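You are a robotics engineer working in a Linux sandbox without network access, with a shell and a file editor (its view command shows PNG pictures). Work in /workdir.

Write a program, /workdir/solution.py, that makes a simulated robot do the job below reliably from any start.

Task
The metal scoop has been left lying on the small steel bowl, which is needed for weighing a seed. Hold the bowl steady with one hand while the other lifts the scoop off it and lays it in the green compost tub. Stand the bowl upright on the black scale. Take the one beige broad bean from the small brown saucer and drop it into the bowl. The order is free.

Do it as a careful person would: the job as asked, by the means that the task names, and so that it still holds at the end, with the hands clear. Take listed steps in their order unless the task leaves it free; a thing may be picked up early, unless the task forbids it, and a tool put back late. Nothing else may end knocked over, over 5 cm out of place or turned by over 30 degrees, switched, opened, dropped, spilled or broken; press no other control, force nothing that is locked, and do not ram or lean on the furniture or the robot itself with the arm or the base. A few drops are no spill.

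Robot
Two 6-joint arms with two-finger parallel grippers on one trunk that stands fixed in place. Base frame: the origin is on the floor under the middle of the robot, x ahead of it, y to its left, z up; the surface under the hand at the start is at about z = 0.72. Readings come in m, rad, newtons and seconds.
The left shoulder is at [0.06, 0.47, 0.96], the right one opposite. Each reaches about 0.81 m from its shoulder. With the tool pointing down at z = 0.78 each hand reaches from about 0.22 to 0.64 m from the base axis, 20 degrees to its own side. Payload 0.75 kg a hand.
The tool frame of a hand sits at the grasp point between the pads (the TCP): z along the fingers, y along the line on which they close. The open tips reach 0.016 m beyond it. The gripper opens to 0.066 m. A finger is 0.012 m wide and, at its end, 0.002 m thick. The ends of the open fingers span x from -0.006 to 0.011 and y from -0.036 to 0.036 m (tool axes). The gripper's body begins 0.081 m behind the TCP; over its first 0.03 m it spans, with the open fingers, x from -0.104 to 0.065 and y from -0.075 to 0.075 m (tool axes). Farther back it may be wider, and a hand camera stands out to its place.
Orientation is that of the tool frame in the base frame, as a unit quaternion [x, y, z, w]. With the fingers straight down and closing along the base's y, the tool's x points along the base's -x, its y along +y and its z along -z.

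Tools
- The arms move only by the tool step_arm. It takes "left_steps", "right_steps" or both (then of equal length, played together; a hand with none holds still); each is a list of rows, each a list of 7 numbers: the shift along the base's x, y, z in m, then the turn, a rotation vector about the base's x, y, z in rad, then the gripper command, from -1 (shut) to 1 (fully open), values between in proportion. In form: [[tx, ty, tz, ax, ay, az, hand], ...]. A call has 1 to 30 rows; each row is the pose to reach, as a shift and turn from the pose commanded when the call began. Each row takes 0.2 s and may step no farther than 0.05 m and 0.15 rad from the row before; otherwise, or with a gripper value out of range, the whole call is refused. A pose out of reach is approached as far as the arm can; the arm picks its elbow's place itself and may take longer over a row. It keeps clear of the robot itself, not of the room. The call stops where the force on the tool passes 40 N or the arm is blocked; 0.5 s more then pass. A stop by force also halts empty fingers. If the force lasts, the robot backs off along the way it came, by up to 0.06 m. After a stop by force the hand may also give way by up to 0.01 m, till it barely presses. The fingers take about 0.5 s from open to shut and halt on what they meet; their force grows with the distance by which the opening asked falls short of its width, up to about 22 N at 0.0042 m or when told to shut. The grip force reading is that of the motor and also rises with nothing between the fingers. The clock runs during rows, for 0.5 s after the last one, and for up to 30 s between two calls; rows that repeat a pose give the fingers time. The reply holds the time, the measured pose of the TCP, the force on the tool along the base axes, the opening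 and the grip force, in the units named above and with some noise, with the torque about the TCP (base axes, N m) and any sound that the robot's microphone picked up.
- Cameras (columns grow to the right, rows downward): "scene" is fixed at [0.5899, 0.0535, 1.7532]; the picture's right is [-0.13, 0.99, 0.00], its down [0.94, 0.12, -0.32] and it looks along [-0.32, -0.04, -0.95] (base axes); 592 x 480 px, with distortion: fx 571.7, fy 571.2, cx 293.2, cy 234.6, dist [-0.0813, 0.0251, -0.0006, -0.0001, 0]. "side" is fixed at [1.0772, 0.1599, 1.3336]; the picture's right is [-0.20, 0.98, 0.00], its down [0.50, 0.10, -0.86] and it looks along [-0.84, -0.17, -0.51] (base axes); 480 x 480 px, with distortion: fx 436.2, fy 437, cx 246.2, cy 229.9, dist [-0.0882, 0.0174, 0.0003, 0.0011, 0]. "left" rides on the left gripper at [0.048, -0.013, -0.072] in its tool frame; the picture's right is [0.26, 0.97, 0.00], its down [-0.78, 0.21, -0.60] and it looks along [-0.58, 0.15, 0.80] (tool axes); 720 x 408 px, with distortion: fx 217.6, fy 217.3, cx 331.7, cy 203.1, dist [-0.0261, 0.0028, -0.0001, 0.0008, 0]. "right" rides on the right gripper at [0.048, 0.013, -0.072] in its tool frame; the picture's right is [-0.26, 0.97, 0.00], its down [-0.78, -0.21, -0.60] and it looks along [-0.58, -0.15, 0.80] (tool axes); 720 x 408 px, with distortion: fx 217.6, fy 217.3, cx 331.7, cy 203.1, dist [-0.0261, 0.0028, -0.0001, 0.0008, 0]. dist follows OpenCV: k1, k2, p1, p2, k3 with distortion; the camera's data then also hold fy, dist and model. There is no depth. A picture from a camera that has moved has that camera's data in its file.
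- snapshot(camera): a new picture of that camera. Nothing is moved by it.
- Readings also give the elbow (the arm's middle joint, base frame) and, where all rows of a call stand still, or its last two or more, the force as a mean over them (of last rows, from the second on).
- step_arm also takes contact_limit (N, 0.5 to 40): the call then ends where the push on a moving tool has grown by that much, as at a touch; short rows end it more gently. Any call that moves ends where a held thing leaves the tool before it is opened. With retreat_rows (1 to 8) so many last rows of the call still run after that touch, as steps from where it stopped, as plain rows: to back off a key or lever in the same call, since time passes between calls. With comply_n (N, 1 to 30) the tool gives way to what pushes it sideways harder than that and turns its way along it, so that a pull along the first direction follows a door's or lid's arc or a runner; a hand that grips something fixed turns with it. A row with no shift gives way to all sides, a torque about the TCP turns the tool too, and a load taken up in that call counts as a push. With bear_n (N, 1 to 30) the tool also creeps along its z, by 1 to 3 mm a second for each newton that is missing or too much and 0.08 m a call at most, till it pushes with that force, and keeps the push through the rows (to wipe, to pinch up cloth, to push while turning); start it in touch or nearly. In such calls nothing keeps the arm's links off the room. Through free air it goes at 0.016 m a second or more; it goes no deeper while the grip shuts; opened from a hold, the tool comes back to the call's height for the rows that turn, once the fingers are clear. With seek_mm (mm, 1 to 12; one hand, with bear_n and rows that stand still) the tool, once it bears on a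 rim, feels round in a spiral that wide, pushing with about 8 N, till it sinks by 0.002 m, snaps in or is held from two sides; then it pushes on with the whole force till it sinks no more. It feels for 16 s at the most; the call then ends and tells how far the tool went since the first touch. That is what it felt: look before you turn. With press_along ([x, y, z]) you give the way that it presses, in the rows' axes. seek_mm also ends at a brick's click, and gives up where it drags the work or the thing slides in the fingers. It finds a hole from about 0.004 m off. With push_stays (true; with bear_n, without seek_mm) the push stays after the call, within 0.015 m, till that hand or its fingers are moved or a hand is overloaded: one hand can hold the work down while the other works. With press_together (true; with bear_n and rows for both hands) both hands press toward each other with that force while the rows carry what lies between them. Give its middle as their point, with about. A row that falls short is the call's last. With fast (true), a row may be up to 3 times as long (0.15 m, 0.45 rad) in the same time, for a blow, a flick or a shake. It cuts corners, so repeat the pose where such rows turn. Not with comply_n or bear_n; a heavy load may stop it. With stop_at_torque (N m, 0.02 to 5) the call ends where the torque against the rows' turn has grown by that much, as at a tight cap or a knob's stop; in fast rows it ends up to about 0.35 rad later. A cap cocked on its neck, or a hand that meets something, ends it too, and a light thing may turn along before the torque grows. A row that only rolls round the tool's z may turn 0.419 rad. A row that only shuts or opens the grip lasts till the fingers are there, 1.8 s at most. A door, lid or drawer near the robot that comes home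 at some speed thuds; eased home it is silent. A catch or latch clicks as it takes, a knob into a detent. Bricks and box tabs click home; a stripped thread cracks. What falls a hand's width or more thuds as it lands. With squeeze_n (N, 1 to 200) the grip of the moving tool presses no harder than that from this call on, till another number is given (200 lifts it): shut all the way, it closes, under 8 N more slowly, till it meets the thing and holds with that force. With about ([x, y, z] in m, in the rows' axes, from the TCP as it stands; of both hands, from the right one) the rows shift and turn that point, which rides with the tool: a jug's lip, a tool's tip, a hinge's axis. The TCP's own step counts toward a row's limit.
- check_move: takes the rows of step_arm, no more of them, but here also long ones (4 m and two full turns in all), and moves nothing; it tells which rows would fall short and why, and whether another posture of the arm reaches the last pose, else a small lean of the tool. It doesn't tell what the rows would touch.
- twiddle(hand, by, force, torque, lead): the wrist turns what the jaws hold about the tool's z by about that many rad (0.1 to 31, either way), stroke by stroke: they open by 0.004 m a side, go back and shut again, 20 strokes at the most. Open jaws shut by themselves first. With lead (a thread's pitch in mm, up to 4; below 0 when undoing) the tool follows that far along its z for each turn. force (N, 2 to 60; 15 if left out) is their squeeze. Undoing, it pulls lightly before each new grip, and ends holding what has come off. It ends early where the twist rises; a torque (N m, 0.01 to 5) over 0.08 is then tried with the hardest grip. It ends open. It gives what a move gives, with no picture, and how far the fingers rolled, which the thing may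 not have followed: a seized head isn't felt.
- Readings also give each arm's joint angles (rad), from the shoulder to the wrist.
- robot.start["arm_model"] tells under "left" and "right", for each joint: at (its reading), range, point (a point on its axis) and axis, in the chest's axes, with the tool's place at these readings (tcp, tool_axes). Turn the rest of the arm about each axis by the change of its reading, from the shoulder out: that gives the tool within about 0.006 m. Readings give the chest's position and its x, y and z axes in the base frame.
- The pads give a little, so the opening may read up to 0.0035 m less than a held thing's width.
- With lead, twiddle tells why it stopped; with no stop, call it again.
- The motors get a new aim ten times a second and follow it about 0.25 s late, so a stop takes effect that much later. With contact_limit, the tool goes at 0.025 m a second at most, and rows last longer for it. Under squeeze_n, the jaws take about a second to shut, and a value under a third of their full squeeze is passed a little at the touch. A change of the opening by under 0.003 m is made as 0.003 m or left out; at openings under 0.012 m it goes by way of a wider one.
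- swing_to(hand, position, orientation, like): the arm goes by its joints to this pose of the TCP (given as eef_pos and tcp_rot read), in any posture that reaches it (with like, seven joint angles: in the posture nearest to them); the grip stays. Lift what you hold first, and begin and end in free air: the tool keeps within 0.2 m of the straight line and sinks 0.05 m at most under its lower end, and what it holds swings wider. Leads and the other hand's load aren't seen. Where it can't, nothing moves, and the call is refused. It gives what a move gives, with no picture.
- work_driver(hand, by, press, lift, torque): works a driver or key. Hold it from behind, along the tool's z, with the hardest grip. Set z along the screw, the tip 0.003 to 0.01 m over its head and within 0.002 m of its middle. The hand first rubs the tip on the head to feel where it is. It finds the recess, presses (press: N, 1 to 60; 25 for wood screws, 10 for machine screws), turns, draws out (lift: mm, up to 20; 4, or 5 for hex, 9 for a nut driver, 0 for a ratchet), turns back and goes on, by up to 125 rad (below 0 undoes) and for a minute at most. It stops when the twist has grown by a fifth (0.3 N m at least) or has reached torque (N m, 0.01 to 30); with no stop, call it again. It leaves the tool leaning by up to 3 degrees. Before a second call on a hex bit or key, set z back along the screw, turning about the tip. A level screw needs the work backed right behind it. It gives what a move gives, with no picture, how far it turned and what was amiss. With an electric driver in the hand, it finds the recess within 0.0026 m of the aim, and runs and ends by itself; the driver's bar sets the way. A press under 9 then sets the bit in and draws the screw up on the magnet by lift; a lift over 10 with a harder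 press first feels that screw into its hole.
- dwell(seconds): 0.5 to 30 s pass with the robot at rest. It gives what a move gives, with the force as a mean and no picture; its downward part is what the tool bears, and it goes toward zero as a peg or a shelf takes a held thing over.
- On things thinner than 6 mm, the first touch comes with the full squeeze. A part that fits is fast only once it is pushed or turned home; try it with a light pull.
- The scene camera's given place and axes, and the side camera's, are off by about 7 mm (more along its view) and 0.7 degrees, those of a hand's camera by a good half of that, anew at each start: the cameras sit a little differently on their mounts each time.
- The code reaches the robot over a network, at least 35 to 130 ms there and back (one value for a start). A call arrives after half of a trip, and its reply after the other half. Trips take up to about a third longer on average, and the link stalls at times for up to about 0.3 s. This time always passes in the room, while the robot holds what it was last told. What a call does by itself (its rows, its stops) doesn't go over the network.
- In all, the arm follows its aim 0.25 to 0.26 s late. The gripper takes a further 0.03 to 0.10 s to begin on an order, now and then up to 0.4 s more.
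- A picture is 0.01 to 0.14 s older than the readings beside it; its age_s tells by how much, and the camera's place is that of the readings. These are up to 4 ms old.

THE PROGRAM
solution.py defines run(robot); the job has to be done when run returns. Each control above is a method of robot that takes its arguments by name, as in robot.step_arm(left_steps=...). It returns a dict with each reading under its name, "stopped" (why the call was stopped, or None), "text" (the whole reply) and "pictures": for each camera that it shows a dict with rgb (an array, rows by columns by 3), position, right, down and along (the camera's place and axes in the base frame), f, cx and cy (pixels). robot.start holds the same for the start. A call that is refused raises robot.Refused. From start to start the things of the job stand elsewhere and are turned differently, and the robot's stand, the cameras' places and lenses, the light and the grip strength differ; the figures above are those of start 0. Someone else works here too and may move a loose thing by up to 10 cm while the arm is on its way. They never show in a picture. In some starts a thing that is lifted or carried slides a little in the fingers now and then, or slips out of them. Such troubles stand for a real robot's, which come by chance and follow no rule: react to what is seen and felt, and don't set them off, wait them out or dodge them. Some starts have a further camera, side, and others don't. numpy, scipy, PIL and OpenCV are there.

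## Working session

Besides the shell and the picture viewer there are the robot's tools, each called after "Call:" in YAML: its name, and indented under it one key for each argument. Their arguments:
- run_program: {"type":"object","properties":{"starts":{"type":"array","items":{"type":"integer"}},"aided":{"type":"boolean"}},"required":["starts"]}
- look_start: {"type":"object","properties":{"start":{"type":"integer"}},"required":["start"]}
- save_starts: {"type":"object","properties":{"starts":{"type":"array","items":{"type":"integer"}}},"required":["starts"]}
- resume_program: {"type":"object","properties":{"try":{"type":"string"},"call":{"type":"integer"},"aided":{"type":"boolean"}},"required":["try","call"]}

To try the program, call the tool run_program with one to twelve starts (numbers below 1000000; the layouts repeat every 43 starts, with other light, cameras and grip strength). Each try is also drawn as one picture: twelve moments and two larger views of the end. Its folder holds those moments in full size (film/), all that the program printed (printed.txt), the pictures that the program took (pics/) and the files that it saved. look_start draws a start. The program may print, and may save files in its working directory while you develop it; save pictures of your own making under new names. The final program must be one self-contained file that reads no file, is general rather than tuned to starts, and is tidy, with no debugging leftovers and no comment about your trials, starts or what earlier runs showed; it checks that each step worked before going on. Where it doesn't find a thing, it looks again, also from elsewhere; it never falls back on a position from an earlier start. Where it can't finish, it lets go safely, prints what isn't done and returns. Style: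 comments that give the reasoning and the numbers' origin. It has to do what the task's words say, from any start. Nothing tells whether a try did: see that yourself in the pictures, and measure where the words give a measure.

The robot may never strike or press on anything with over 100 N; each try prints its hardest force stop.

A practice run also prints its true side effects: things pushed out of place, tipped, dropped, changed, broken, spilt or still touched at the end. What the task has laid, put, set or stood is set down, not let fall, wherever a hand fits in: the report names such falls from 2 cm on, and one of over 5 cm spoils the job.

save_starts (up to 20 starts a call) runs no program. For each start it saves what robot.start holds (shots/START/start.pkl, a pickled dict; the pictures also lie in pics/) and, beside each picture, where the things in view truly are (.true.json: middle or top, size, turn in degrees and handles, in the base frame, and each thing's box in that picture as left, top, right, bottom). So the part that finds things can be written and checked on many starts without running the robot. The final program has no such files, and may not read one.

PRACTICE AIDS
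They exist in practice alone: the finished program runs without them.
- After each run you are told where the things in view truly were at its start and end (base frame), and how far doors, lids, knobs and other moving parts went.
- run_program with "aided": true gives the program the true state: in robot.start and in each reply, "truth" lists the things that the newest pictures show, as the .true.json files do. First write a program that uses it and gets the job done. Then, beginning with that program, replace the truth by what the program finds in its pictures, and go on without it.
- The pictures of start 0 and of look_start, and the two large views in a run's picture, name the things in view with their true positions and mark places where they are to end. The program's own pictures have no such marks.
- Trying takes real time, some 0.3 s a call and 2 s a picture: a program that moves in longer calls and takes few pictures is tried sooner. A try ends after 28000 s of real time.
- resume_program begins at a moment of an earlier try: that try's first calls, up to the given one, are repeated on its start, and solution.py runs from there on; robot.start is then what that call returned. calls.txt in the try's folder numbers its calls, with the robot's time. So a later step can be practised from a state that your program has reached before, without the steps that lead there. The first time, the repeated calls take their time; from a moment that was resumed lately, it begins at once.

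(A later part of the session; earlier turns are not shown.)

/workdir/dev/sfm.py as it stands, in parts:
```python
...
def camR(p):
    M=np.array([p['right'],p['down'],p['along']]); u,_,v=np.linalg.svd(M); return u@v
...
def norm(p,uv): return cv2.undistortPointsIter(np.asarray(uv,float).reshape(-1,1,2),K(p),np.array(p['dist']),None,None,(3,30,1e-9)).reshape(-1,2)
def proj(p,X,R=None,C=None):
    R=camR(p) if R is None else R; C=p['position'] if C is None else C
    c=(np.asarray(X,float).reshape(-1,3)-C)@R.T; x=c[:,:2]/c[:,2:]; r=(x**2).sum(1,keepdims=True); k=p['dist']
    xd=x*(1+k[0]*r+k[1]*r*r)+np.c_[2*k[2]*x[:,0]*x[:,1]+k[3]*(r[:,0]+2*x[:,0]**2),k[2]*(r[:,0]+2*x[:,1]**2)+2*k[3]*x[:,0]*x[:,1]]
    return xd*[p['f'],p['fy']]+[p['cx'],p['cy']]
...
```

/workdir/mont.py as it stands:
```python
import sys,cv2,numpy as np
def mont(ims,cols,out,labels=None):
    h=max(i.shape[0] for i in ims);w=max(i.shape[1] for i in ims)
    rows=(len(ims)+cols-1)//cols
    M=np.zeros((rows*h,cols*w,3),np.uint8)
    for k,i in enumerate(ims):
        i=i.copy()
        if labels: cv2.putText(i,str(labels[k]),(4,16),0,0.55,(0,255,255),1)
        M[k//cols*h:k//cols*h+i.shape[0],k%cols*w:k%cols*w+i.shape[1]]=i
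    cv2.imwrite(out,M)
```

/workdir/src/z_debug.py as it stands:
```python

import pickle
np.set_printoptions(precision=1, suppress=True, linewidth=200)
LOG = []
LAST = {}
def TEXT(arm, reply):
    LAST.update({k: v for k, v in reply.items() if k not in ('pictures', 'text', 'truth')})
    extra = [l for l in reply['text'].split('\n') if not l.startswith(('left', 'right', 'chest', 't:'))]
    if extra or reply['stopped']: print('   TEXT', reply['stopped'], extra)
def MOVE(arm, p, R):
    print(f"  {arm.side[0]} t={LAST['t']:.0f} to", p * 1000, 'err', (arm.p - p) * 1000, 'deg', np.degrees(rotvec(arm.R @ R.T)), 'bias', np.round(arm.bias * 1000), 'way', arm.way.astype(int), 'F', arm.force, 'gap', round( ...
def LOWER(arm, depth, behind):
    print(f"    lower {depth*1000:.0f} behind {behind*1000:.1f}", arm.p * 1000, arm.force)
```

Call:
run_program:
  starts: [0]
  aided: true

```text
start 0: the program ran to its end; ended at 182 s after 141 calls; force stops 0; side effects: none; picture: runs/008_start0/film.png
truly, at the start (base frame, m): weighing dish middle [0.455, 0.0, 0.743], turned -90.0 degrees; compost scoop middle [0.455, -0.009, 0.778], turned -89.0 degrees; compost tub middle [0.35, 0.289, 0.765], turned -176.0 degrees; seed scale pan top [0.443, -0.25, 0.738], turned -90.0 degrees; broad bean seed middle [0.33, -0.1, 0.727], turned -90.0 degrees; bean saucer middle [0.33, -0.1, 0.73], turned -90.0 degrees; comfrey leaves middle [0.671, 0.266, 0.861], turned to 0.0 degrees (shut 0.0, open 75.0); comfrey leaves middle [0.666, 0.311, 0.871], turned to 0.2 degrees (shut 0.0, open 75.0); seed scale middle [0.425, -0.25, 0.729], turned -90.0 degrees; seed scale tare button middle [0.339, -0.305, 0.739], slid to -0.0 (shut 0.0, open 0.002); comfrey leaves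 middle [0.657, 0.41, 0.88], turned to 0.6 degrees (shut 0.0, open 75.0); tansy leaves middle [0.69, 0.032, 0.844], turned to -0.0 degrees (shut 0.0, open 75.0); comfrey plant middle [0.672, 0.284, 0.769], turned -93.0 degrees; comfrey leaves middle [0.691, 0.385, 0.872], turned to -0.3 degrees (shut 0.0, open 75.0); tansy leaves middle [0.675, -0.02, 0.842], turned to 0.3 degrees (shut 0.0, open 75.0); wire card holder middle [0.687, -0.33, 0.983], turned -90.0 degrees
truly, at the end (base frame, m): weighing dish middle [0.453, -0.246, 0.761], turned -122.0 degrees; compost scoop middle [0.345, 0.274, 0.761], turned -148.0 degrees; compost tub middle [0.35, 0.289, 0.765], turned -176.0 degrees; seed scale pan top [0.443, -0.25, 0.738], turned -90.0 degrees; broad bean seed middle [0.448, -0.249, 0.745], turned -87.0 degrees; seed scale tare button middle [0.339, -0.305, 0.739], slid to -0.0 (shut 0.0, open 0.002); seed scale middle [0.425, -0.25, 0.729], turned -90.0 degrees; bean saucer middle [0.339, -0.097, 0.73], turned -90.0 degrees; wire card holder middle [0.687, -0.33, 0.983], turned -90.0 degrees; comfrey leaves middle [0.657, 0.41, 0.88], turned to 0.6 degrees (shut 0.0, open 75.0); comfrey leaves middle [0.666, 0.311, 0.871], turned to 0.2 degrees (shut 0.0, open 75.0); comfrey leaves middle [0.671, 0.266, 0.861], turned to 0.0 degrees (shut 0.0, open 75.0); comfrey leaves middle [0.691, 0.385, 0.872], turned to -0.3 degrees (shut 0.0, open 75.0)
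truly, parts that move: comfrey leaves turns from 0 (shut) to 75 (open) degrees: 0 at the start, 0 to 0.2 on the way, 0 at the end; seed scale tare button slides from 0 (shut) to 2 (open) mm: -0 at the start, -0 to -0 on the way, -0 at the end; comfrey leaves turns from 0 (shut) to 75 (open) degrees: 0.6 at the start, -0.3 to 0.6 on the way, -0.3 at the end; tansy leaves turns from 0 (shut) to 75 (open) degrees: -0 at the start, -0 to 0.3 on the way, 0.3 at the end; tansy leaves turns from 0 (shut) to 75 (open) degrees: 0.1 at the start, 0 to 0.1 on the way, 0 at the end; comfrey leaves turns from 0 (shut) to 75 (open) degrees: 0 at the start, 0 to 0 on the way, 0 at the end; tansy leaves turns from 0 (shut) to 75 (open) degrees: 0.3 at the start, 0.3 to 0.3 on the way, 0.3 at the end; tagetes leaves turns from 0 (shut) to 75 (open) degrees: 0.1 at the start, 0.1 to 0.1 on the way, 0.1 at the end
.8]
    lower 10 behind 0.0 [330.8 -98.1 741. ] [-1.1  1.9  4.6]
    lower 12 behind 2.0 [330.9 -98.2 741. ] [-1.2  0.8  8.5]
    lower 14 behind 3.9 [330.9 -98.2 740.9] [-5.5 -6.2 12.6]
    lower 16 behind 5.7 [331.9 -98.  740.7] [-5.6 -5.1 20.1]
touch True
   # bean0 weighing dish [0.453, -0.246, 0.761] -122.0 0
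   # bean0 compost scoop [0.345, 0.274, 0.761] -148.0 13
   # bean0 broad bean seed [0.33, -0.1, 0.727] -90.0 0
bean gap 0.0146
   # beanheld weighing dish [0.453, -0.246, 0.761] -122.0 0
   # beanheld compost scoop [0.345, 0.274, 0.761] -148.0 13
   # beanheld broad bean seed [0.334, -0.097, 0.727] -89.0 0
  r t=164 to [ 330. -100.  833.] err [1.9 1.  0. ] deg [ 0.2 -0.2 -0.5] bias [  9.  -5.   4. -26. -19.  19.] way [ 1 -1 -1 -1  1  1] F [-0.3 -2.5 -8.3] gap 14.3
   # beanlift weighing dish [0.453, -0.246, 0.761] -122.0 0
   # beanlift compost scoop [0.345, 0.274, 0.761] -148.0 13
   # beanlift broad bean seed [0.335, -0.103, 0.82] -90.0 3
  r t=168 to [ 453. -246.  836.] err [-0.9 -2.  -4.3] deg [-0.6  0.9  0.3] bias [ 12.  -5.  10. -26. -31.  26.] way [-1  1 -1 -1  1 -1] F [-14.6  -7.9   1.3] gap 14.3
   # overbowl weighing dish [0.453, -0.246, 0.761] -122.0 0
   # overbowl compost scoop [0.345, 0.274, 0.761] -148.0 13
   # overbowl broad bean seed [0.454, -0.252, 0.818] -89.0 3
  r t=171 to [ 453. -246.  766.] err [-6.3 -0.6 -6.6] deg [-0.5  0.8  0.2] bias [  6. -13.  -3. -25. -26.  23.] way [ 1  1  1  1 -1  1] F [4.  2.1 5.2] gap 14.3
   # inbowl weighing dish [0.453, -0.246, 0.761] -122.0 0
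   # inbowl compost scoop [0.345, 0.274, 0.761] -148.0 13
   # inbowl broad bean seed [0.448, -0.249, 0.747] -88.0 6
   # dropped weighing dish [0.453, -0.246, 0.761] -122.0 0
   # dropped compost scoop [0.345, 0.274, 0.761] -148.0 13
   # dropped broad bean seed [0.448, -0.249, 0.745] -87.0 0
  r t=176 to [ 453. -246.  856.] err [ 5.1 -0.8  6.9] deg [ 0.2 -0.4 -0. ] bias [ 13. -10.  17. -26. -41.  30.] way [-1 -1 -1 -1  1 -1] F [-1.6  0.  -9. ] gap 28.3
   # final weighing dish [0.453, -0.246, 0.761] -122.0 0
   # final compost scoop [0.345, 0.274, 0.761] -148.0 13
   # final broad bean seed [0.448, -0.249, 0.745] -87.0 0
  r t=182 to [ 290. -330. 1050.] err [2.9 0.9 5.2] deg [ 0.9 -2.7 -0.9] bias [  7.  14.  13. -14. -11.   7.] way [ 1 -1 -1  1  1  1] F [ 1.2 -0.9 -9.1] gap 28.3
   # final2 weighing dish [0.453, -0.246, 0.761] -122.0 0
   # final2 compost scoop [0.345, 0.274, 0.761] -148.0 13
   # final2 broad bean seed [0.448, -0.249, 0.745] -87.0 0
```

```bash
cd /workdir
grep -v '^   #' runs/008_start0/printed.txt | cut -c1-170 | head -75; grep '# \(bowl0\|bowlheld\|scoop0\|scoopheld\|scooplift\|intub\|released\|laid \|bowllift\|onscale\|stood \)' runs/008_start0/printed.txt | grep -v bean
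```

```text
  l t=3 to [ 290.  330. 1050.] err [-0.8  2.   5.5] deg [-0.3 -0.3 -0.1] bias [  6.  12.   8.   0. -11.   8.] way [-1 -1  1  0  1 -1] F [10.  -7.6  4.8] gap 66.1
  r t=6 to [ 290. -330. 1050.] err [-2.  -1.9  5.2] deg [ 0.5 -0.1  0.2] bias [ 7. 13.  5. -3.  0. 11.] way [-1 -1  1  0  1 -1] F [9.8 7.2 2.9] gap 66.1
  r t=12 to [355.7   0.  891.9] err [ -4.8  -1.  -18. ] deg [-1.6  2.   0.5] bias [  7. -20.  12. -26.  -9.  29.] way [ 1  1 -1 -1 -1 -1] F [-10.4 -20.4  -2.1] gap 14.6
  r t=14 to [384.7   0.  812. ] err [-0.2 -2.7 -0. ] deg [-0.2  0.4 -0.5] bias [ 10. -16.   6. -31. -14.  26.] way [-1  1 -1 -1 -1  1] F [ -9.7 -16.4   4. ] gap 14.6
  r t=16 to [384.7   0.  812. ] err [-1.4  1.  -0.5] deg [ 0.  -0.2  0.7] bias [  6. -14.  -1. -28.  -4.  30.] way [ 1  1 -1 -1 -1 -1] F [-5.4 -9.2  3.4] gap 14.6
  r t=17 to [384.7   0.  812. ] err [-0.  -2.4 -1. ] deg [-0.2  0.1 -0.7] bias [  8. -14.  -6. -27.  -8.  20.] way [-1  1 -1  1  1  1] F [ -6.6 -11.3   2.6] gap 14.6
  r t=18 to [384.7   0.  812. ] err [-0.7  1.8 -0.1] deg [0.2 0.1 0.5] bias [  7. -14.  -4. -32.  -4.  28.] way [ 1  1 -1  1 -1 -1] F [ -8.4 -14.9   2.5] gap 14.6
  r t=20 to [393.3   0.  788.6] err [ 1.4 -0.9  0.7] deg [ 0.3  0.1 -0. ] bias [ 12. -10. -10. -37.   3.  33.] way [-1  1 -1 -1 -1  1] F [ -9.7 -14.6   4.6] gap 14.6
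  r t=22 to [393.3   0.  788.6] err [-1.4 -0.1  0.2] deg [-0.3 -0.2 -0.1] bias [  7. -10. -11. -30.  -2.  26.] way [ 1  1 -1 -1  1  1] F [ -8.8 -17.2   2.7] gap 14.6
  r t=24 to [400.1   0.  769.8] err [1.  1.4 1.2] deg [ 0.3 -0.2  0.3] bias [  8.  -9.  -8. -30.   3.  30.] way [-1  1 -1  1 -1 -1] F [-4.4 -6.9  5.2] gap 14.3
bowl gap 0.0022
lean 29
  l t=32 to [506.1  68.7 903.8] err [ -5.   -0.3 -21.4] deg [0.9 3.1 0.2] bias [  6. -31.  17. -13. -28.  -3.] way [ 1  1 -1  1  1 -1] F [-22.1  16.1  -1.1] gap 24.4
  l t=34 to [497.1  29.8 834.5] err [0.7 0.  0.6] deg [-0.2 -0.4 -0.3] bias [  6. -28.  14. -13. -23.   6.] way [ 1  1 -1 -1 -1 -1] F [-21.5  18.1   2. ] gap 24.4
  l t=36 to [494.2  17.6 812.9] err [-1.2 -0.6 -0.6] deg [-0.1 -0.3  0. ] bias [  3. -21.  -2. -13.  -9.   9.] way [ 1  1 -1  1 -1  1] F [-19.9  17.3   3.2] gap 24.4
  l t=39 to [491.4   5.4 791.2] err [ 9.3  1.9 18.5] deg [-1.5 -0.7  0.5] bias [ 19.  -1.  12. -27. -21.  15.] way [ 1  1 -1  1 -1  1] F [-16.9  20.9  13.8] gap 24.4
scoop gap 0.0022
  l t=43 to [491.4  15.4 821.2] err [ -6.2   1.1 -11. ] deg [1.3 0.9 0.2] bias [ 11.  -8.  -6. -15. -16.   1.] way [ 1 -1  1 -1  1  1] F [ 25.1 -17.5  -4.5] gap 2.0
  l t=46 to [471.4  55.4 891.2] err [ -1.7   0.6 -10.5] deg [ 1.1  0.9 -0.5] bias [  8. -31.   6.  -6. -30.  -2.] way [-1 -1  1  1  1 -1] F [ 24.2 -18.   -5.5] gap 2.2
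tub [0.35, 0.289, 0.765] -176.0 az 34.0
  l t=50 to [385.6 257.  893.2] err [ 0.4 -1.2  7.9] deg [ 0.  -0.4 -0.5] bias [  4. -19.  18.  -1. -46.  -5.] way [-1 -1  1 -1  1 -1] F [15.4 -8.3 -4.7] gap 0.8
  l t=52 to [385.6 257.  893.2] err [ 0.6  0.4 -5.3] deg [ 0.2  0.3 -0. ] bias [  5. -32.  18.  -0. -40.  -2.] way [-1  1  1  1 -1 -1] F [ 3.9 -1.6  4.1] gap 0.8
  l t=53 to [385.6 257.  893.2] err [-2.5 -0.2  4.1] deg [ 0.1  0.1 -0. ] bias [  2. -20.  14.  -1. -48.  -7.] way [ 1 -1  1  1  1  1] F [ 7.9 -2.4 -7.9] gap 0.8
  l t=54 to [385.6 257.  893.2] err [ 4.4 -1.6 -2.1] deg [-0.2 -0.7  0.1] bias [  2. -29.  23.   0. -35.  -5.] way [-1  1 -1  1 -1 -1] F [-13.9   5.4   0. ] gap 0.8
  l t=57 to [385.6 257.  833.2] err [-2.8  2.8 -0.8] deg [0.3 0.3 0. ] bias [  4. -24.   9.   3. -34.  -4.] way [-1  1  1  1 -1 -1] F [ 4.2 -2.   4.9] gap 0.8
    lower 2 behind 1.3 [387.4 255.  832.5] [-13.7   7.6   1.8]
    lower 4 behind 0.2 [385.7 256.9 829.4] [ 3.4 -2.7  3.9]
    lower 6 behind 0.4 [385.8 257.8 827.6] [ 3.4 -1.3  4.5]
    lower 8 behind 0.3 [385.7 257.7 825.5] [ 3.9 -1.7  4.6]
    lower 10 behind -0.1 [385.1 256.5 823.1] [ 3.3 -1.6  4.4]
    lower 12 behind 0.2 [384.8 256.4 821.4] [ 2.8 -2.4  5.1]
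    lower 14 behind 0.1 [384.8 256.7 819.3] [ 3.  -2.6  5.4]
    lower 16 behind -0.3 [384.8 256.5 816.9] [ 3.3 -1.9  4.6]
    lower 18 behind -0.0 [385.1 257.4 815.2] [ 4.6 -3.4  4.9]
    lower 20 behind 1.0 [385.3 257.4 814.2] [ 3.5 -1.3  5.5]
    lower 22 behind 0.4 [385.5 257.6 811.6] [ 4.  -2.3  5.5]
    lower 24 behind -0.6 [384.1 257.2 808.6] [1.8 0.2 4.2]
    lower 26 behind 0.7 [385.1 256.7 807.9] [ 4.8 -2.7  5.1]
    lower 28 behind 1.0 [385.5 257.  806.2] [ 4.1 -2.4  5. ]
    lower 30 behind 0.5 [385.4 257.1 803.7] [ 1.6 -0.4  5.5]
    lower 32 behind 1.3 [385.5 256.9 802.5] [ 2.7 -0.8  6. ]
    lower 34 behind 1.2 [386.1 257.7 800.4] [ 3.1 -1.2  6.5]
    lower 36 behind 1.2 [385.5 257.  798.4] [3.1 0.1 6.1]
    lower 38 behind 0.8 [385.1 256.9 796. ] [3.4 0.9 5.4]
    lower 40 behind 1.1 [385.1 256.9 794.3] [1.  2.  5.2]
    lower 42 behind 1.0 [383.8 256.9 792.2] [-1.9  2.   6. ]
    lower 44 behind 0.7 [383.6 257.1 789.9] [-2.5  3.   6.9]
    lower 46 behind 2.3 [385.2 256.7 789.5] [ 2.1 -0.9  7.2]
    lower 48 behind 2.6 [385.2 256.5 787.8] [ 1.2 -1.   9.1]
    lower 50 behind 3.1 [385.5 256.2 786.3] [0.7 0.  9.1]
    lower 52 behind 3.6 [385.4 256.  784.8] [-0.6  0.6 10.7]
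    lower 54 behind 4.1 [386.  256.1 783.3] [ 0.8 -0.8 12. ]
    lower 56 behind 4.8 [386.3 256.2 782. ] [ 3.7 -1.6 11.5]
touch False
  l t=91 to [403.  262.6 837.7] err [ 3.3 -2.5  5.5] deg [-0.4 -0.4 -0.3] bias [  3. -21.  27.   1. -46.  -3.] way [-1 -1 -1 -1  1  1] F [-1.9 -0.5 -8.8] gap 19.9
  l t=93 to [406.3 260.1 943.2] err [ 1.6 -0.4  0.4] deg [-0.  -0.1  0.2] bias [  3. -24.  33.   0. -47.  -5.] way [-1 -1 -1 -1  1  1] F [ 1.4 -2.3 -6.9] gap 19.9
  l t=103 to [ 290.  330. 1050.] err [-0.8 -0.3  4.1] deg [-1.9 -2.4 -0.6] bias [  6.  14.  13.  -8. -10.   9.] way [ 1 -1 -1 -1  1  1] F [ 4.6 -0.5 -6.2] gap 19.9
  r t=106 to [400.6   1.2 815. ] err [ 0.6 -1.6 -0.4] deg [-0.4  0.3 -0.5] bias [ 10. -13.   0. -33. -12.  29.] way [-1 -1 -1  1  1 -1] F [-2.3 -1.2 -8.6] gap 2.2
  r t=111 to [ 399.1 -217.8  818. ] err [-0.   1.3  6.2] deg [ 0.8 -0.7  0.7] bias [  9.   8. -11. -31.  -1.  35.] way [-1 -1  1 -1 -1  1] F [ 9.9 11.9 -6.1] gap 2.2
  r t=112 to [ 399.1 -217.8  818. ] err [-0.  -1.  -3.9] deg [-0.2  0.4 -0.4] bias [ 11.  -3.  -7. -34.  -2.  32.] way [-1  1 -1  1  1  1] F [-9.8 -9.6  1. ] gap 2.2
  r t=114 to [ 399.1 -217.8  818. ] err [-0.9  0.6  3.8] deg [-0.3 -0.1  0.7] bias [  6.   6.  -9. -31. -10.  41.] way [ 1 -1  1 -1  1 -1] F [10.5  9.1 -6.6] gap 2.2
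  r t=115 to [ 399.1 -217.8  818. ] err [ 1.8  0.3 -3.5] deg [ 0.5 -0.1 -0.7] bias [ 11.  -3.  -6. -31.   2.  29.] way [-1  1 -1  1 -1  1] F [-10.1  -9.5   2.6] gap 2.2
  r t=117 to [ 399.1 -217.8  798. ] err [-3.7 -1.4 -1.9] deg [-0.4  0.3  0.4] bias [  6.  -2. -18. -29.   4.  28.] way [ 1  1  1 -1 -1  1] F [2.2 1.7 5.6] gap 2.2
    lower 2 behind 1.3 [ 402.7 -215.4  797.3] [-9.6 -9.9  2.6]
    lower 4 behind -0.2 [ 399.1 -217.9  793.8] [2.8 2.4 5.5]
    lower 6 behind -0.1 [ 399.1 -218.   791.9] [2.2 2.6 5.6]
    lower 8 behind 1.5 [ 401.  -215.4  791.5] [-8.7 -8.9  3.9]
    lower 10 behind -0.3 [ 398.2 -217.7  787.7] [2.3 3.3 3.8]
    lower 12 behind 1.5 [ 400.7 -215.4  787.5] [-9.6 -8.6  5.3]
    lower 14 behind 3.0 [ 400.6 -215.1  787. ] [6.4 6.6 7.6]
    lower 16 behind 4.7 [ 400.8 -215.2  786.7] [3.7 8.1 8.8]
    lower 18 behind 6.7 [ 400.9 -215.2  786.7] [ 0.9  5.  13.1]
touch True
  r t=131 to [ 386.1 -210.2  826.8] err [3.8 3.4 8.1] deg [ 0.6 -0.7  0.2] bias [  7.  10.  -5. -30.  -3.  35.] way [ 1 -1 -1  1  1 -1] F [-0.2 -2.5 -9.5] gap 18.2
  r t=133 to [ 389.9 -206.8  894.9] err [0.7 1.  0.8] deg [-0.   0.   0.2] bias [  7.   8.   1. -31.  -7.  39.] way [ 1 -1 -1  1  1 -1] F [-0.2 -1.  -9.2] gap 18.2
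   # bowl0 weighing dish [0.455, 0.0, 0.743] -90.0 0
   # bowl0 compost scoop [0.455, -0.009, 0.778] -90.0 9
   # bowlheld weighing dish [0.459, 0.0, 0.744] -89.0 2
   # bowlheld compost scoop [0.458, -0.009, 0.779] -89.0 9
   # bowlheld2 weighing dish [0.459, 0.0, 0.745] -89.0 2
   # bowlheld2 compost scoop [0.458, -0.01, 0.78] -89.0 9
   # scoop0 weighing dish [0.462, -0.005, 0.746] -91.0 4
   # scoop0 compost scoop [0.46, -0.015, 0.78] -91.0 11
   # scoopheld weighing dish [0.463, -0.005, 0.745] -91.0 2
   # scoopheld compost scoop [0.464, -0.017, 0.78] -90.0 9
   # scooplift weighing dish [0.458, 0.0, 0.745] -89.0 3
   # scooplift compost scoop [0.449, -0.008, 0.78] -88.0 8
   # bowlheld3 weighing dish [0.458, 0.001, 0.745] -89.0 3
   # bowlheld3 compost scoop [0.449, -0.008, 0.78] -88.0 8
   # scooplift2 weighing dish [0.457, 0.001, 0.746] -89.0 4
   # scooplift2 compost scoop [0.435, 0.03, 0.848] -85.0 10
   # intub weighing dish [0.459, 0.0, 0.746] -89.0 4
   # intub compost scoop [0.343, 0.275, 0.755] -146.0 13
   # released weighing dish [0.459, 0.0, 0.746] -89.0 4
   # released compost scoop [0.346, 0.274, 0.761] -148.0 13
   # laid weighing dish [0.459, 0.0, 0.746] -89.0 4
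   # laid compost scoop [0.345, 0.274, 0.761] -148.0 13
   # bowlheld4 weighing dish [0.46, 0.0, 0.746] -89.0 4
   # bowlheld4 compost scoop [0.345, 0.274, 0.761] -148.0 13
   # bowllift weighing dish [0.46, -0.004, 0.791] -90.0 4
   # bowllift compost scoop [0.345, 0.274, 0.761] -148.0 13
   # onscale weighing dish [0.451, -0.246, 0.765] -123.0 6
   # onscale compost scoop [0.345, 0.274, 0.761] -148.0 13
   # stood weighing dish [0.453, -0.246, 0.761] -122.0 0
   # stood compost scoop [0.345, 0.274, 0.761] -148.0 13
```

View /workdir/runs/008_start0/film.png

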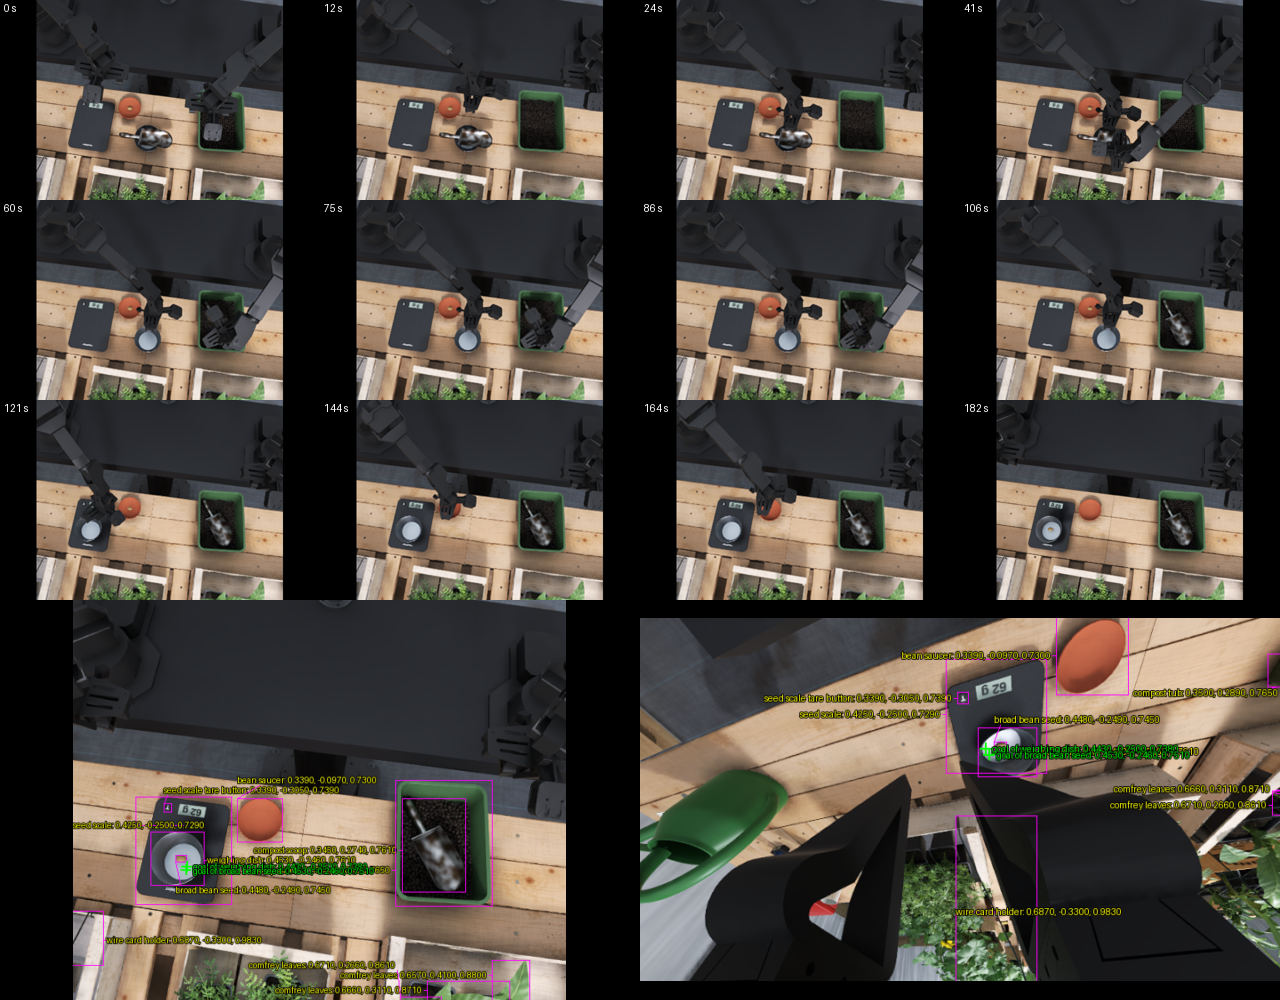

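```bash
cd /workdir && cat > dev/show.py <<'E'
import pickle,sys,cv2,numpy as np,glob
sys.path.insert(0,'/workdir')
from mont import mont
tags=sys.argv[1].split(','); ims=[];lab=[]
for r in sys.argv[2].split(','):
    L=pickle.load(open(glob.glob(f'runs/{r}/log.pkl')[0],'rb'))
    for l in L:
        if l['tag'] in tags and (len(sys.argv)<4 or l['cam'] in sys.argv[3].split(',')):
            ims.append(l['pic']['rgb'][...,::-1]); lab.append(f"{r} {l['tag']} {l['cam']}")
mont(ims,2,'v/a.png',lab)
E
python dev/show.py bowl20,bowlheld,scoop13,scoop50,scoop25,scoop0,overtub,intub '008*' left,right
```

```text
(no output)
```

View /workdir/v/a.png

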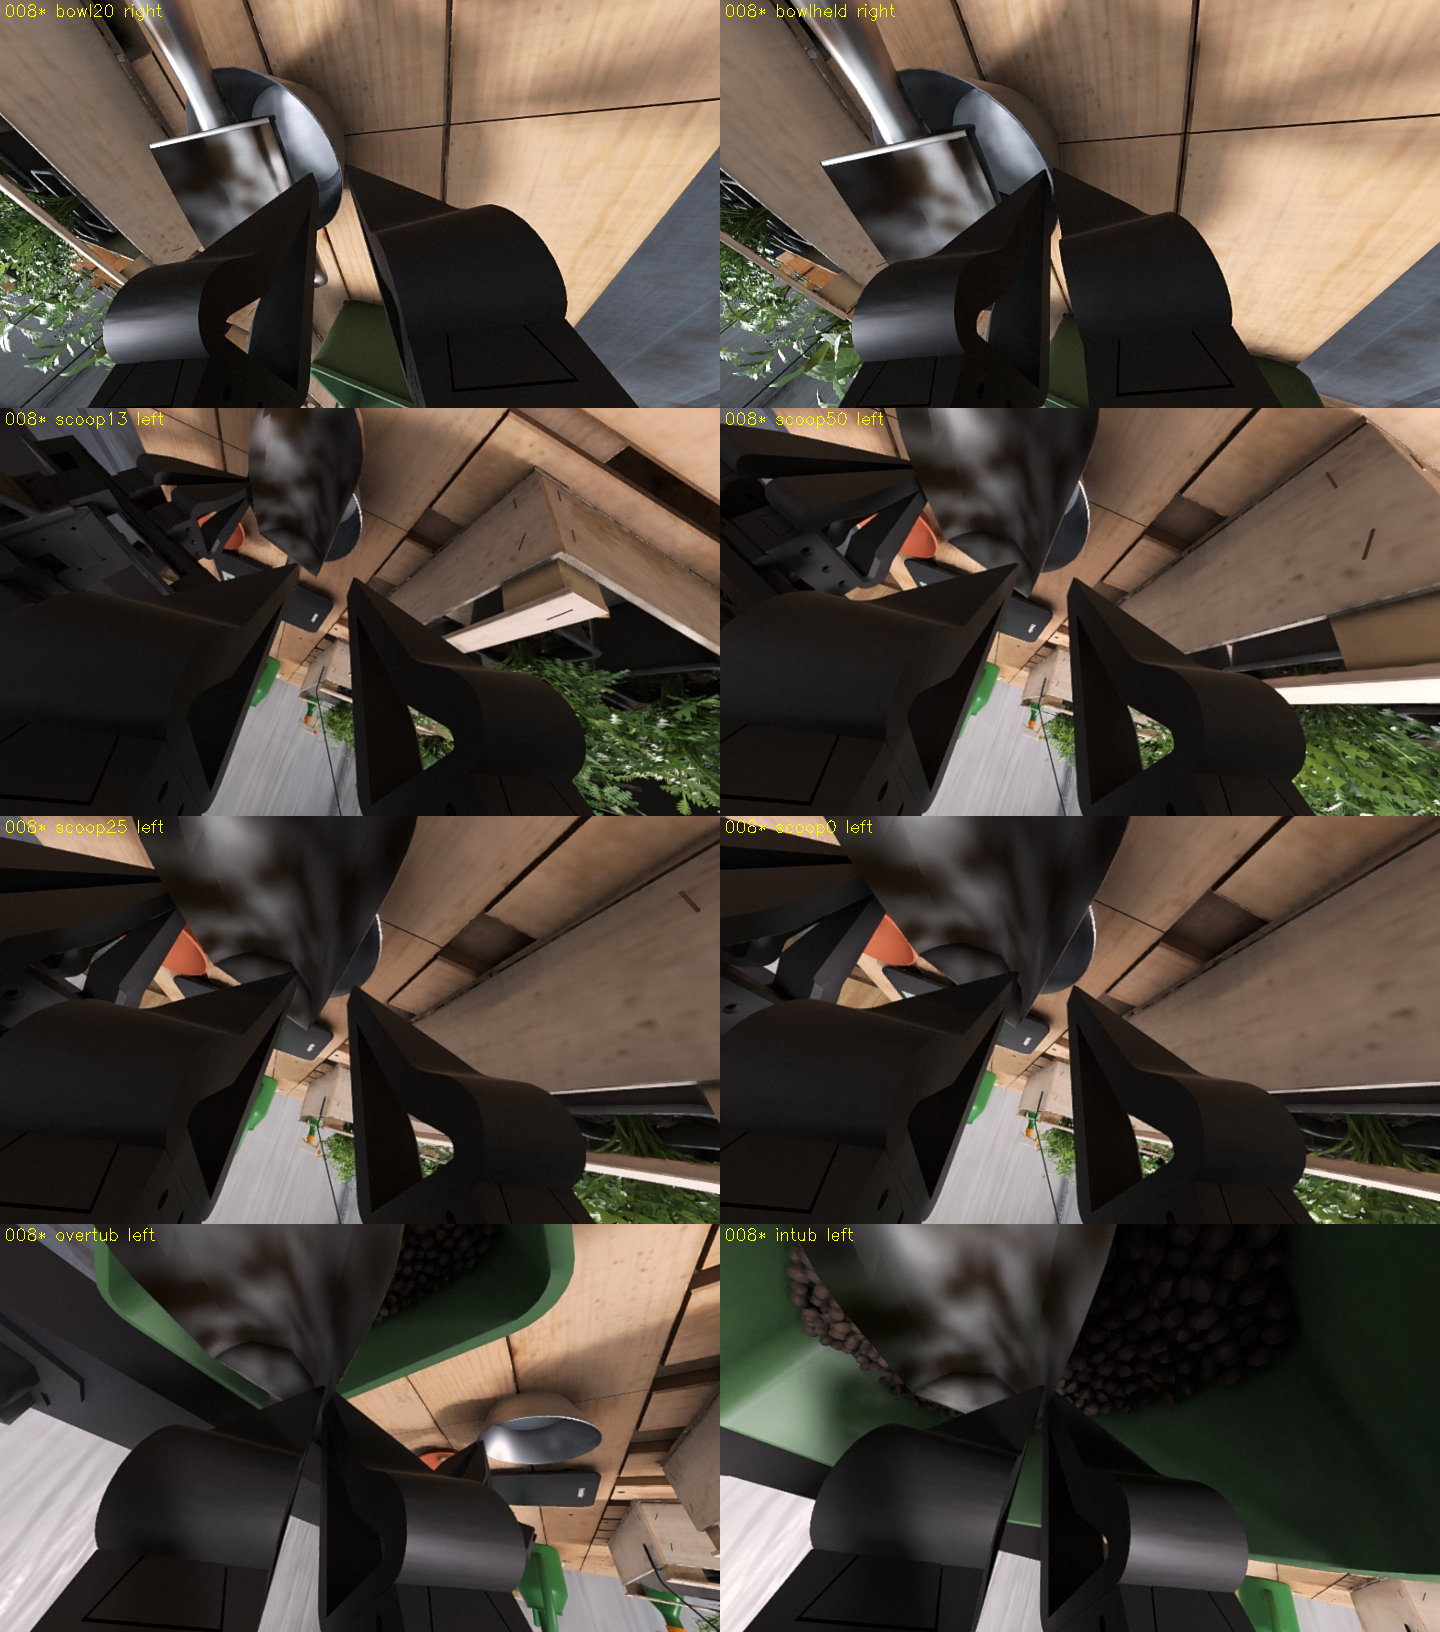

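```bash
cd /workdir && python - <<'E'
import pickle,sys,cv2,numpy as np
sys.path.insert(0,'.'); from mont import mont
L=pickle.load(open('runs/006_start1/log.pkl','rb'))
ims=[];lab=[]
for l in L:
    if l['tag']=='park' and l['cam'] in('left','right'):
        im=l['pic']['rgb'][...,::-1]; g=(255*(im/255.)**0.6).astype(np.uint8)
        ims.append(cv2.resize(g[130:408],None,fx=2,fy=2,interpolation=cv2.INTER_CUBIC)); lab.append(l['cam'])
mont(ims,1,'v/a.png',lab)
E
```

```text
(no output)
```

View /workdir/v/a.png

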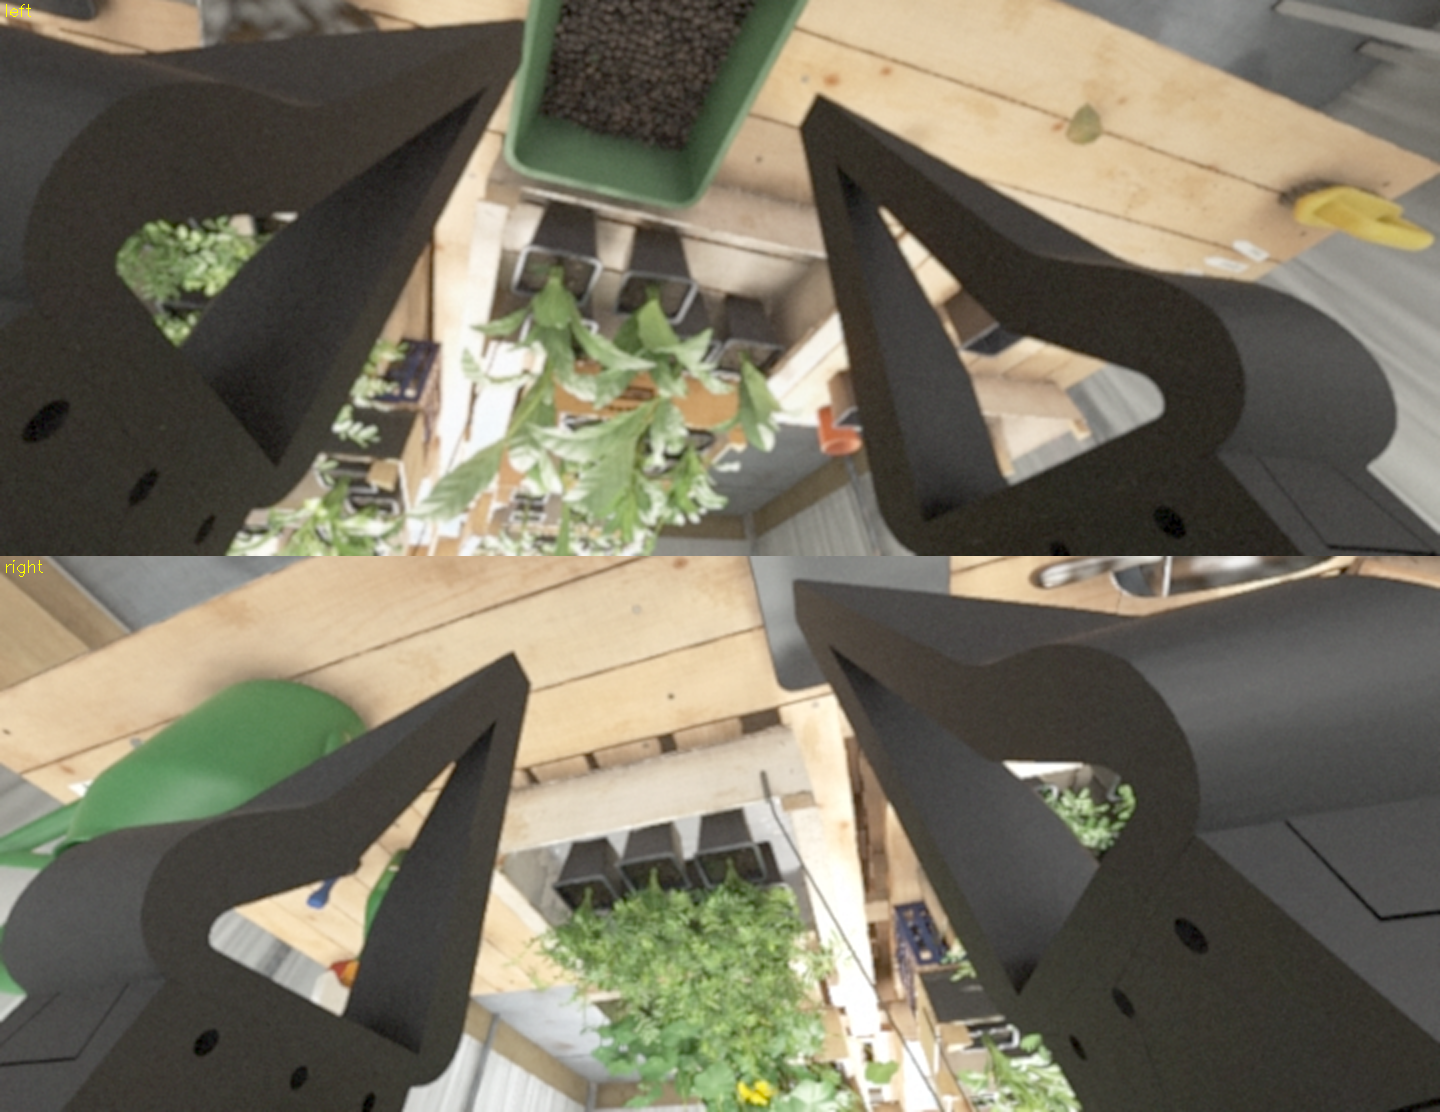

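```bash
cd /workdir && cat > dev/fing.py <<'E'
import pickle,sys,cv2,numpy as np,glob
sys.path.insert(0,'.'); sys.path.insert(0,'dev')
from mont import mont
from sfm import proj,camR
from scipy.spatial.transform import Rotation as Rot
from scipy.optimize import least_squares
from scipy.sparse import lil_matrix
np.set_printoptions(precision=2,suppress=True,linewidth=200)
rng=np.random.default_rng(0)
def search(score,mean,spread,rounds,count):
    cov=np.diag(np.square(spread)); mean=np.array(mean,float)
    for _ in range(rounds):
        X=rng.multivariate_normal(mean,cov,count); X[0]=mean
        d=X[np.argsort(-score(X))[:count//8]]-mean
        cov=0.3*cov+0.7*d.T@d/len(d); mean=mean+d.mean(0)
    return mean
views=[]
def add(s,h,pic,read):
    R=Rot.from_quat(read[h+'_tcp_rot']).as_matrix()
    g=np.log(pic['rgb'].astype(np.float32).mean(2)+15)
    views.append(dict(key=(s,h),pic=pic,R=camR(pic)@R,C=R.T@(np.array(pic['position'])-read[h+'_eef_pos']),gap=read[h+'_finger_gap'],g=g))
for s in range(32):
    st=pickle.load(open(f'shots/{s}/start.pkl','rb'))
    for h in('left','right'): add(s,h,st['pictures'][h],st)
for f in glob.glob('runs/006_start*/log.pkl'):
    s=int(f.split('start')[1].split('/')[0])
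    for l in pickle.load(open(f,'rb')):
        if l['cam'] in('left','right') and l['tag'] in('park','bean15','bean7','scoop0.13','bowl0.14'): add(s,l['cam'],l['pic'],l['read'])
def poly(S,gap,sg):
    xa,xb,ta,ox,oy,lx=S
    P=np.array([[xa+ox,ta+oy,-0.004],[xa,ta,0.016],[xb,0,0.016],[xb+lx,0,-0.024]])
    P[:,1]=(P[:,1]+gap/2)*sg; return P
def pts(S,gap):
    A=[];B=[]
    for sg in(1,-1):
        P=poly(S,gap,sg)
        for i,n in((0,10),(1,6),(2,12)):
            t=np.linspace(.12,.88,n)[:,None]; A.append(P[i]+(P[i+1]-P[i])*t); B.append(np.tile((P[i+1]-P[i])*sg*0.01,(n,1)))
    return np.vstack(A),np.vstack(B)
def pn(v,S,off):
    A,B=pts(S,v['gap']); off=np.atleast_2d(off)
    a=proj(v['pic'],(A[None]-off[:,None]).reshape(-1,3),v['R'],v['C']).reshape(len(off),-1,2)
    b=proj(v['pic'],((A+B)[None]-off[:,None]).reshape(-1,3),v['R'],v['C']).reshape(len(off),-1,2)
    t=b-a; t/=np.linalg.norm(t,axis=-1,keepdims=True); return a,np.stack([-t[...,1],t[...,0]],-1)
def samp(g,uv): uv=uv.astype(np.float32); return cv2.remap(g,uv[...,0],uv[...,1],cv2.INTER_LINEAR,borderMode=cv2.BORDER_REPLICATE)
S=np.array([0.006,-0.006,0.001,0.008,0.008,-0.003])
keys=sorted({v['key'] for v in views}); OFF={}
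for k in keys:
    vs=[v for v in views if v['key']==k]; off=np.zeros(3)
    for sc,sp,cnt in((6,.006,600),(2.5,.002,200)):
        G=[cv2.GaussianBlur(v['g'],(0,0),sc*.6) for v in vs]
        def score(X):
            t=0
            for v,g in zip(vs,G):
                a,n=pn(v,S,X); t=t+np.clip(samp(g,a+n*sc)-samp(g,a-n*sc),-1,1).mean(1)
            return t
        off=search(score,off,[sp]*3,5,cnt)
    OFF[k]=off
for rg in(6,4,3,2):
    obs=[]
    for v in views:
        a,n=pn(v,S,OFF[v['key']]); d=np.arange(-rg,rg+.1,.25)
        lin=cv2.GaussianBlur(np.exp(v['g']),(0,0),.6)
        uv=a[0][:,None]+n[0][:,None]*d[None,:,None]
        gr=samp(lin,uv+n[0][:,None]*.75)-samp(lin,uv-n[0][:,None]*.75); i=gr.argmax(1)
        obs.append((uv[np.arange(len(i)),i],n[0],(gr.max(1)>15)*1.))
    def res(x):
        r=[]
        for v,(m,n,w) in zip(views,obs):
            j=keys.index(v['key']); a,_=pn(v,x[:6]/1000,x[6+3*j:9+3*j]/1000); r.append(((a[0]-m)*n).sum(1)*w)
        return np.r_[np.concatenate(r),x[6:]/5*.5]
    x0=np.r_[S,np.concatenate([OFF[k] for k in keys])]*1000
    sp=lil_matrix((56*len(views)+3*len(keys),len(x0)))
    for i,v in enumerate(views):
        j=keys.index(v['key']); sp[56*i:56*i+56,:6]=1; sp[56*i:56*i+56,6+3*j:9+3*j]=1
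    for j in range(3*len(keys)): sp[56*len(views)+j,6+j]=1
    r=least_squares(res,x0,jac_sparsity=sp,loss='soft_l1',f_scale=.6,max_nfev=15)
    S=r.x[:6]/1000; OFF={k:r.x[6+3*j:9+3*j]/1000 for j,k in enumerate(keys)}
    O=r.x[6:].reshape(-1,3); print(S*1000,'med',np.median(np.abs(r.fun)),'mean',O.mean(0),'sd',O.std(0),'max',np.abs(O).max(0))
print([(v['key'],round(float(np.abs(r.fun[56*i:56*i+56]).mean()),2)) for i,v in enumerate(views) if np.abs(r.fun[56*i:56*i+56]).mean()>.5])
pickle.dump((S,OFF,views),open('v/fing.pkl','wb'))
ims=[]
for v in views[:64:6]+views[37:38]:
    im=v['pic']['rgb'][...,::-1]; im=cv2.resize((255*(im/255.)**0.6).astype(np.uint8),None,fx=1.5,fy=1.5)
    a,n=pn(v,S,OFF[v['key']])
    for q,m in zip(a[0],n[0]): cv2.circle(im,tuple(np.round((q+.5)*1.5-.5).astype(int)),1,(0,0,255),-1)
    ims.append(im[150:400,300:780])
mont(ims,3,'v/a.png')
E
time python dev/fing.py
```

```text
[ 8.09 -3.58 -1.28  4.16 10.12 -6.96] med 0.3777635797171013 mean [-1.69  1.3   2.84] sd [3.74 2.49 5.72] max [11.96  7.46 22.45]
[ 9.12 -2.47 -1.12  3.4  10.94 -6.95] med 0.3666085550293632 mean [-0.67  1.3   1.93] sd [3.79 2.5  5.64] max [10.99  7.41 23.56]
[ 9.14 -2.33 -0.95  3.45 10.62 -6.9 ] med 0.3353145614667757 mean [-0.55  1.29  1.75] sd [3.79 2.5  5.56] max [10.9   7.19 23.23]
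[ 9.19 -2.2  -0.9   3.47 10.52 -6.9 ] med 0.29340422012273804 mean [-0.45  1.29  1.67] sd [3.79 2.49 5.54] max [10.79  7.07 23.34]
[((0, 'right'), 0.56), ((1, 'right'), 0.76), ((2, 'left'), 0.72), ((2, 'right'), 0.65), ((3, 'right'), 0.68), ((5, 'right'), 0.5), ((6, 'right'), 0.56), ((8, 'right'), 0.95), ((10, 'right'), 0.51), ((11, 'right'), 0.53), ((12, 'right'), 0.54), ((13, 'right'), 0.72), ((14, 'right'), 0.53), ((16, 'right'), 0.51), ((17, 'right'), 0.52), ((18, 'right'), 0.68), ((19, 'right'), 0.54), ((20, 'right'), 0.53), ((21, 'right'), 0.56), ((24, 'right'), 0.54), ((27, 'right'), 0.76), ((28, 'right'), 0.58), ((29, 'right'), 0.77), ((31, 'right'), 0.54), ((25, 'left'), 0.5), ((25, 'right'), 0.65), ((25, 'right'), 0.77), ((25, 'right'), 0.52), ((25, 'left'), 0.61), ((11, 'right'), 0.65), ((11, 'right'), 0.67), ((29, 'left'), 0.68), ((29, 'right'), 0.56), ((29, 'right'), 0.66), ((29, 'right'), 0.54), ((29, 'right'), 0.51), ((29, 'left'), 0.59), ((12, 'right'), 0.77), ((12, 'right'), 0.71), ((12, 'right'), 0.63), ((12, 'left'), 0.68), ((27, 'left'), 0.58), ((27, 'right'), 0.61), ((27, 'right'), 0.63), ((27, 'right'), 0.53), ((27, 'left'), 0.65), ((28, 'right'), 0.58), ((28, 'right'), 0.68), ((28, 'right'), 0.55), ((28, 'right'), 0.64), ((20, 'left'), 0.64), ((20, 'right'), 0.54), ((20, 'right'), 1.03), ((20, 'right'), 0.55), ((20, 'left'), 0.64), ((1, 'left'), 0.61), ((1, 'right'), 0.77), ((1, 'right'), 0.8), ((1, 'right'), 0.93), ((1, 'right'), 1.48), ((1, 'left'), 0.69), ((18, 'right'), 0.66), ((18, 'right'), 1.01), ((18, 'right'), 0.59), ((18, 'left'), 0.53), ((4, 'right'), 0.59), ((4, 'right'), 0.53), ((4, 'right'), 0.63)]
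real	0m20.272s
user	0m19.269s
sys	0m1.063s
```

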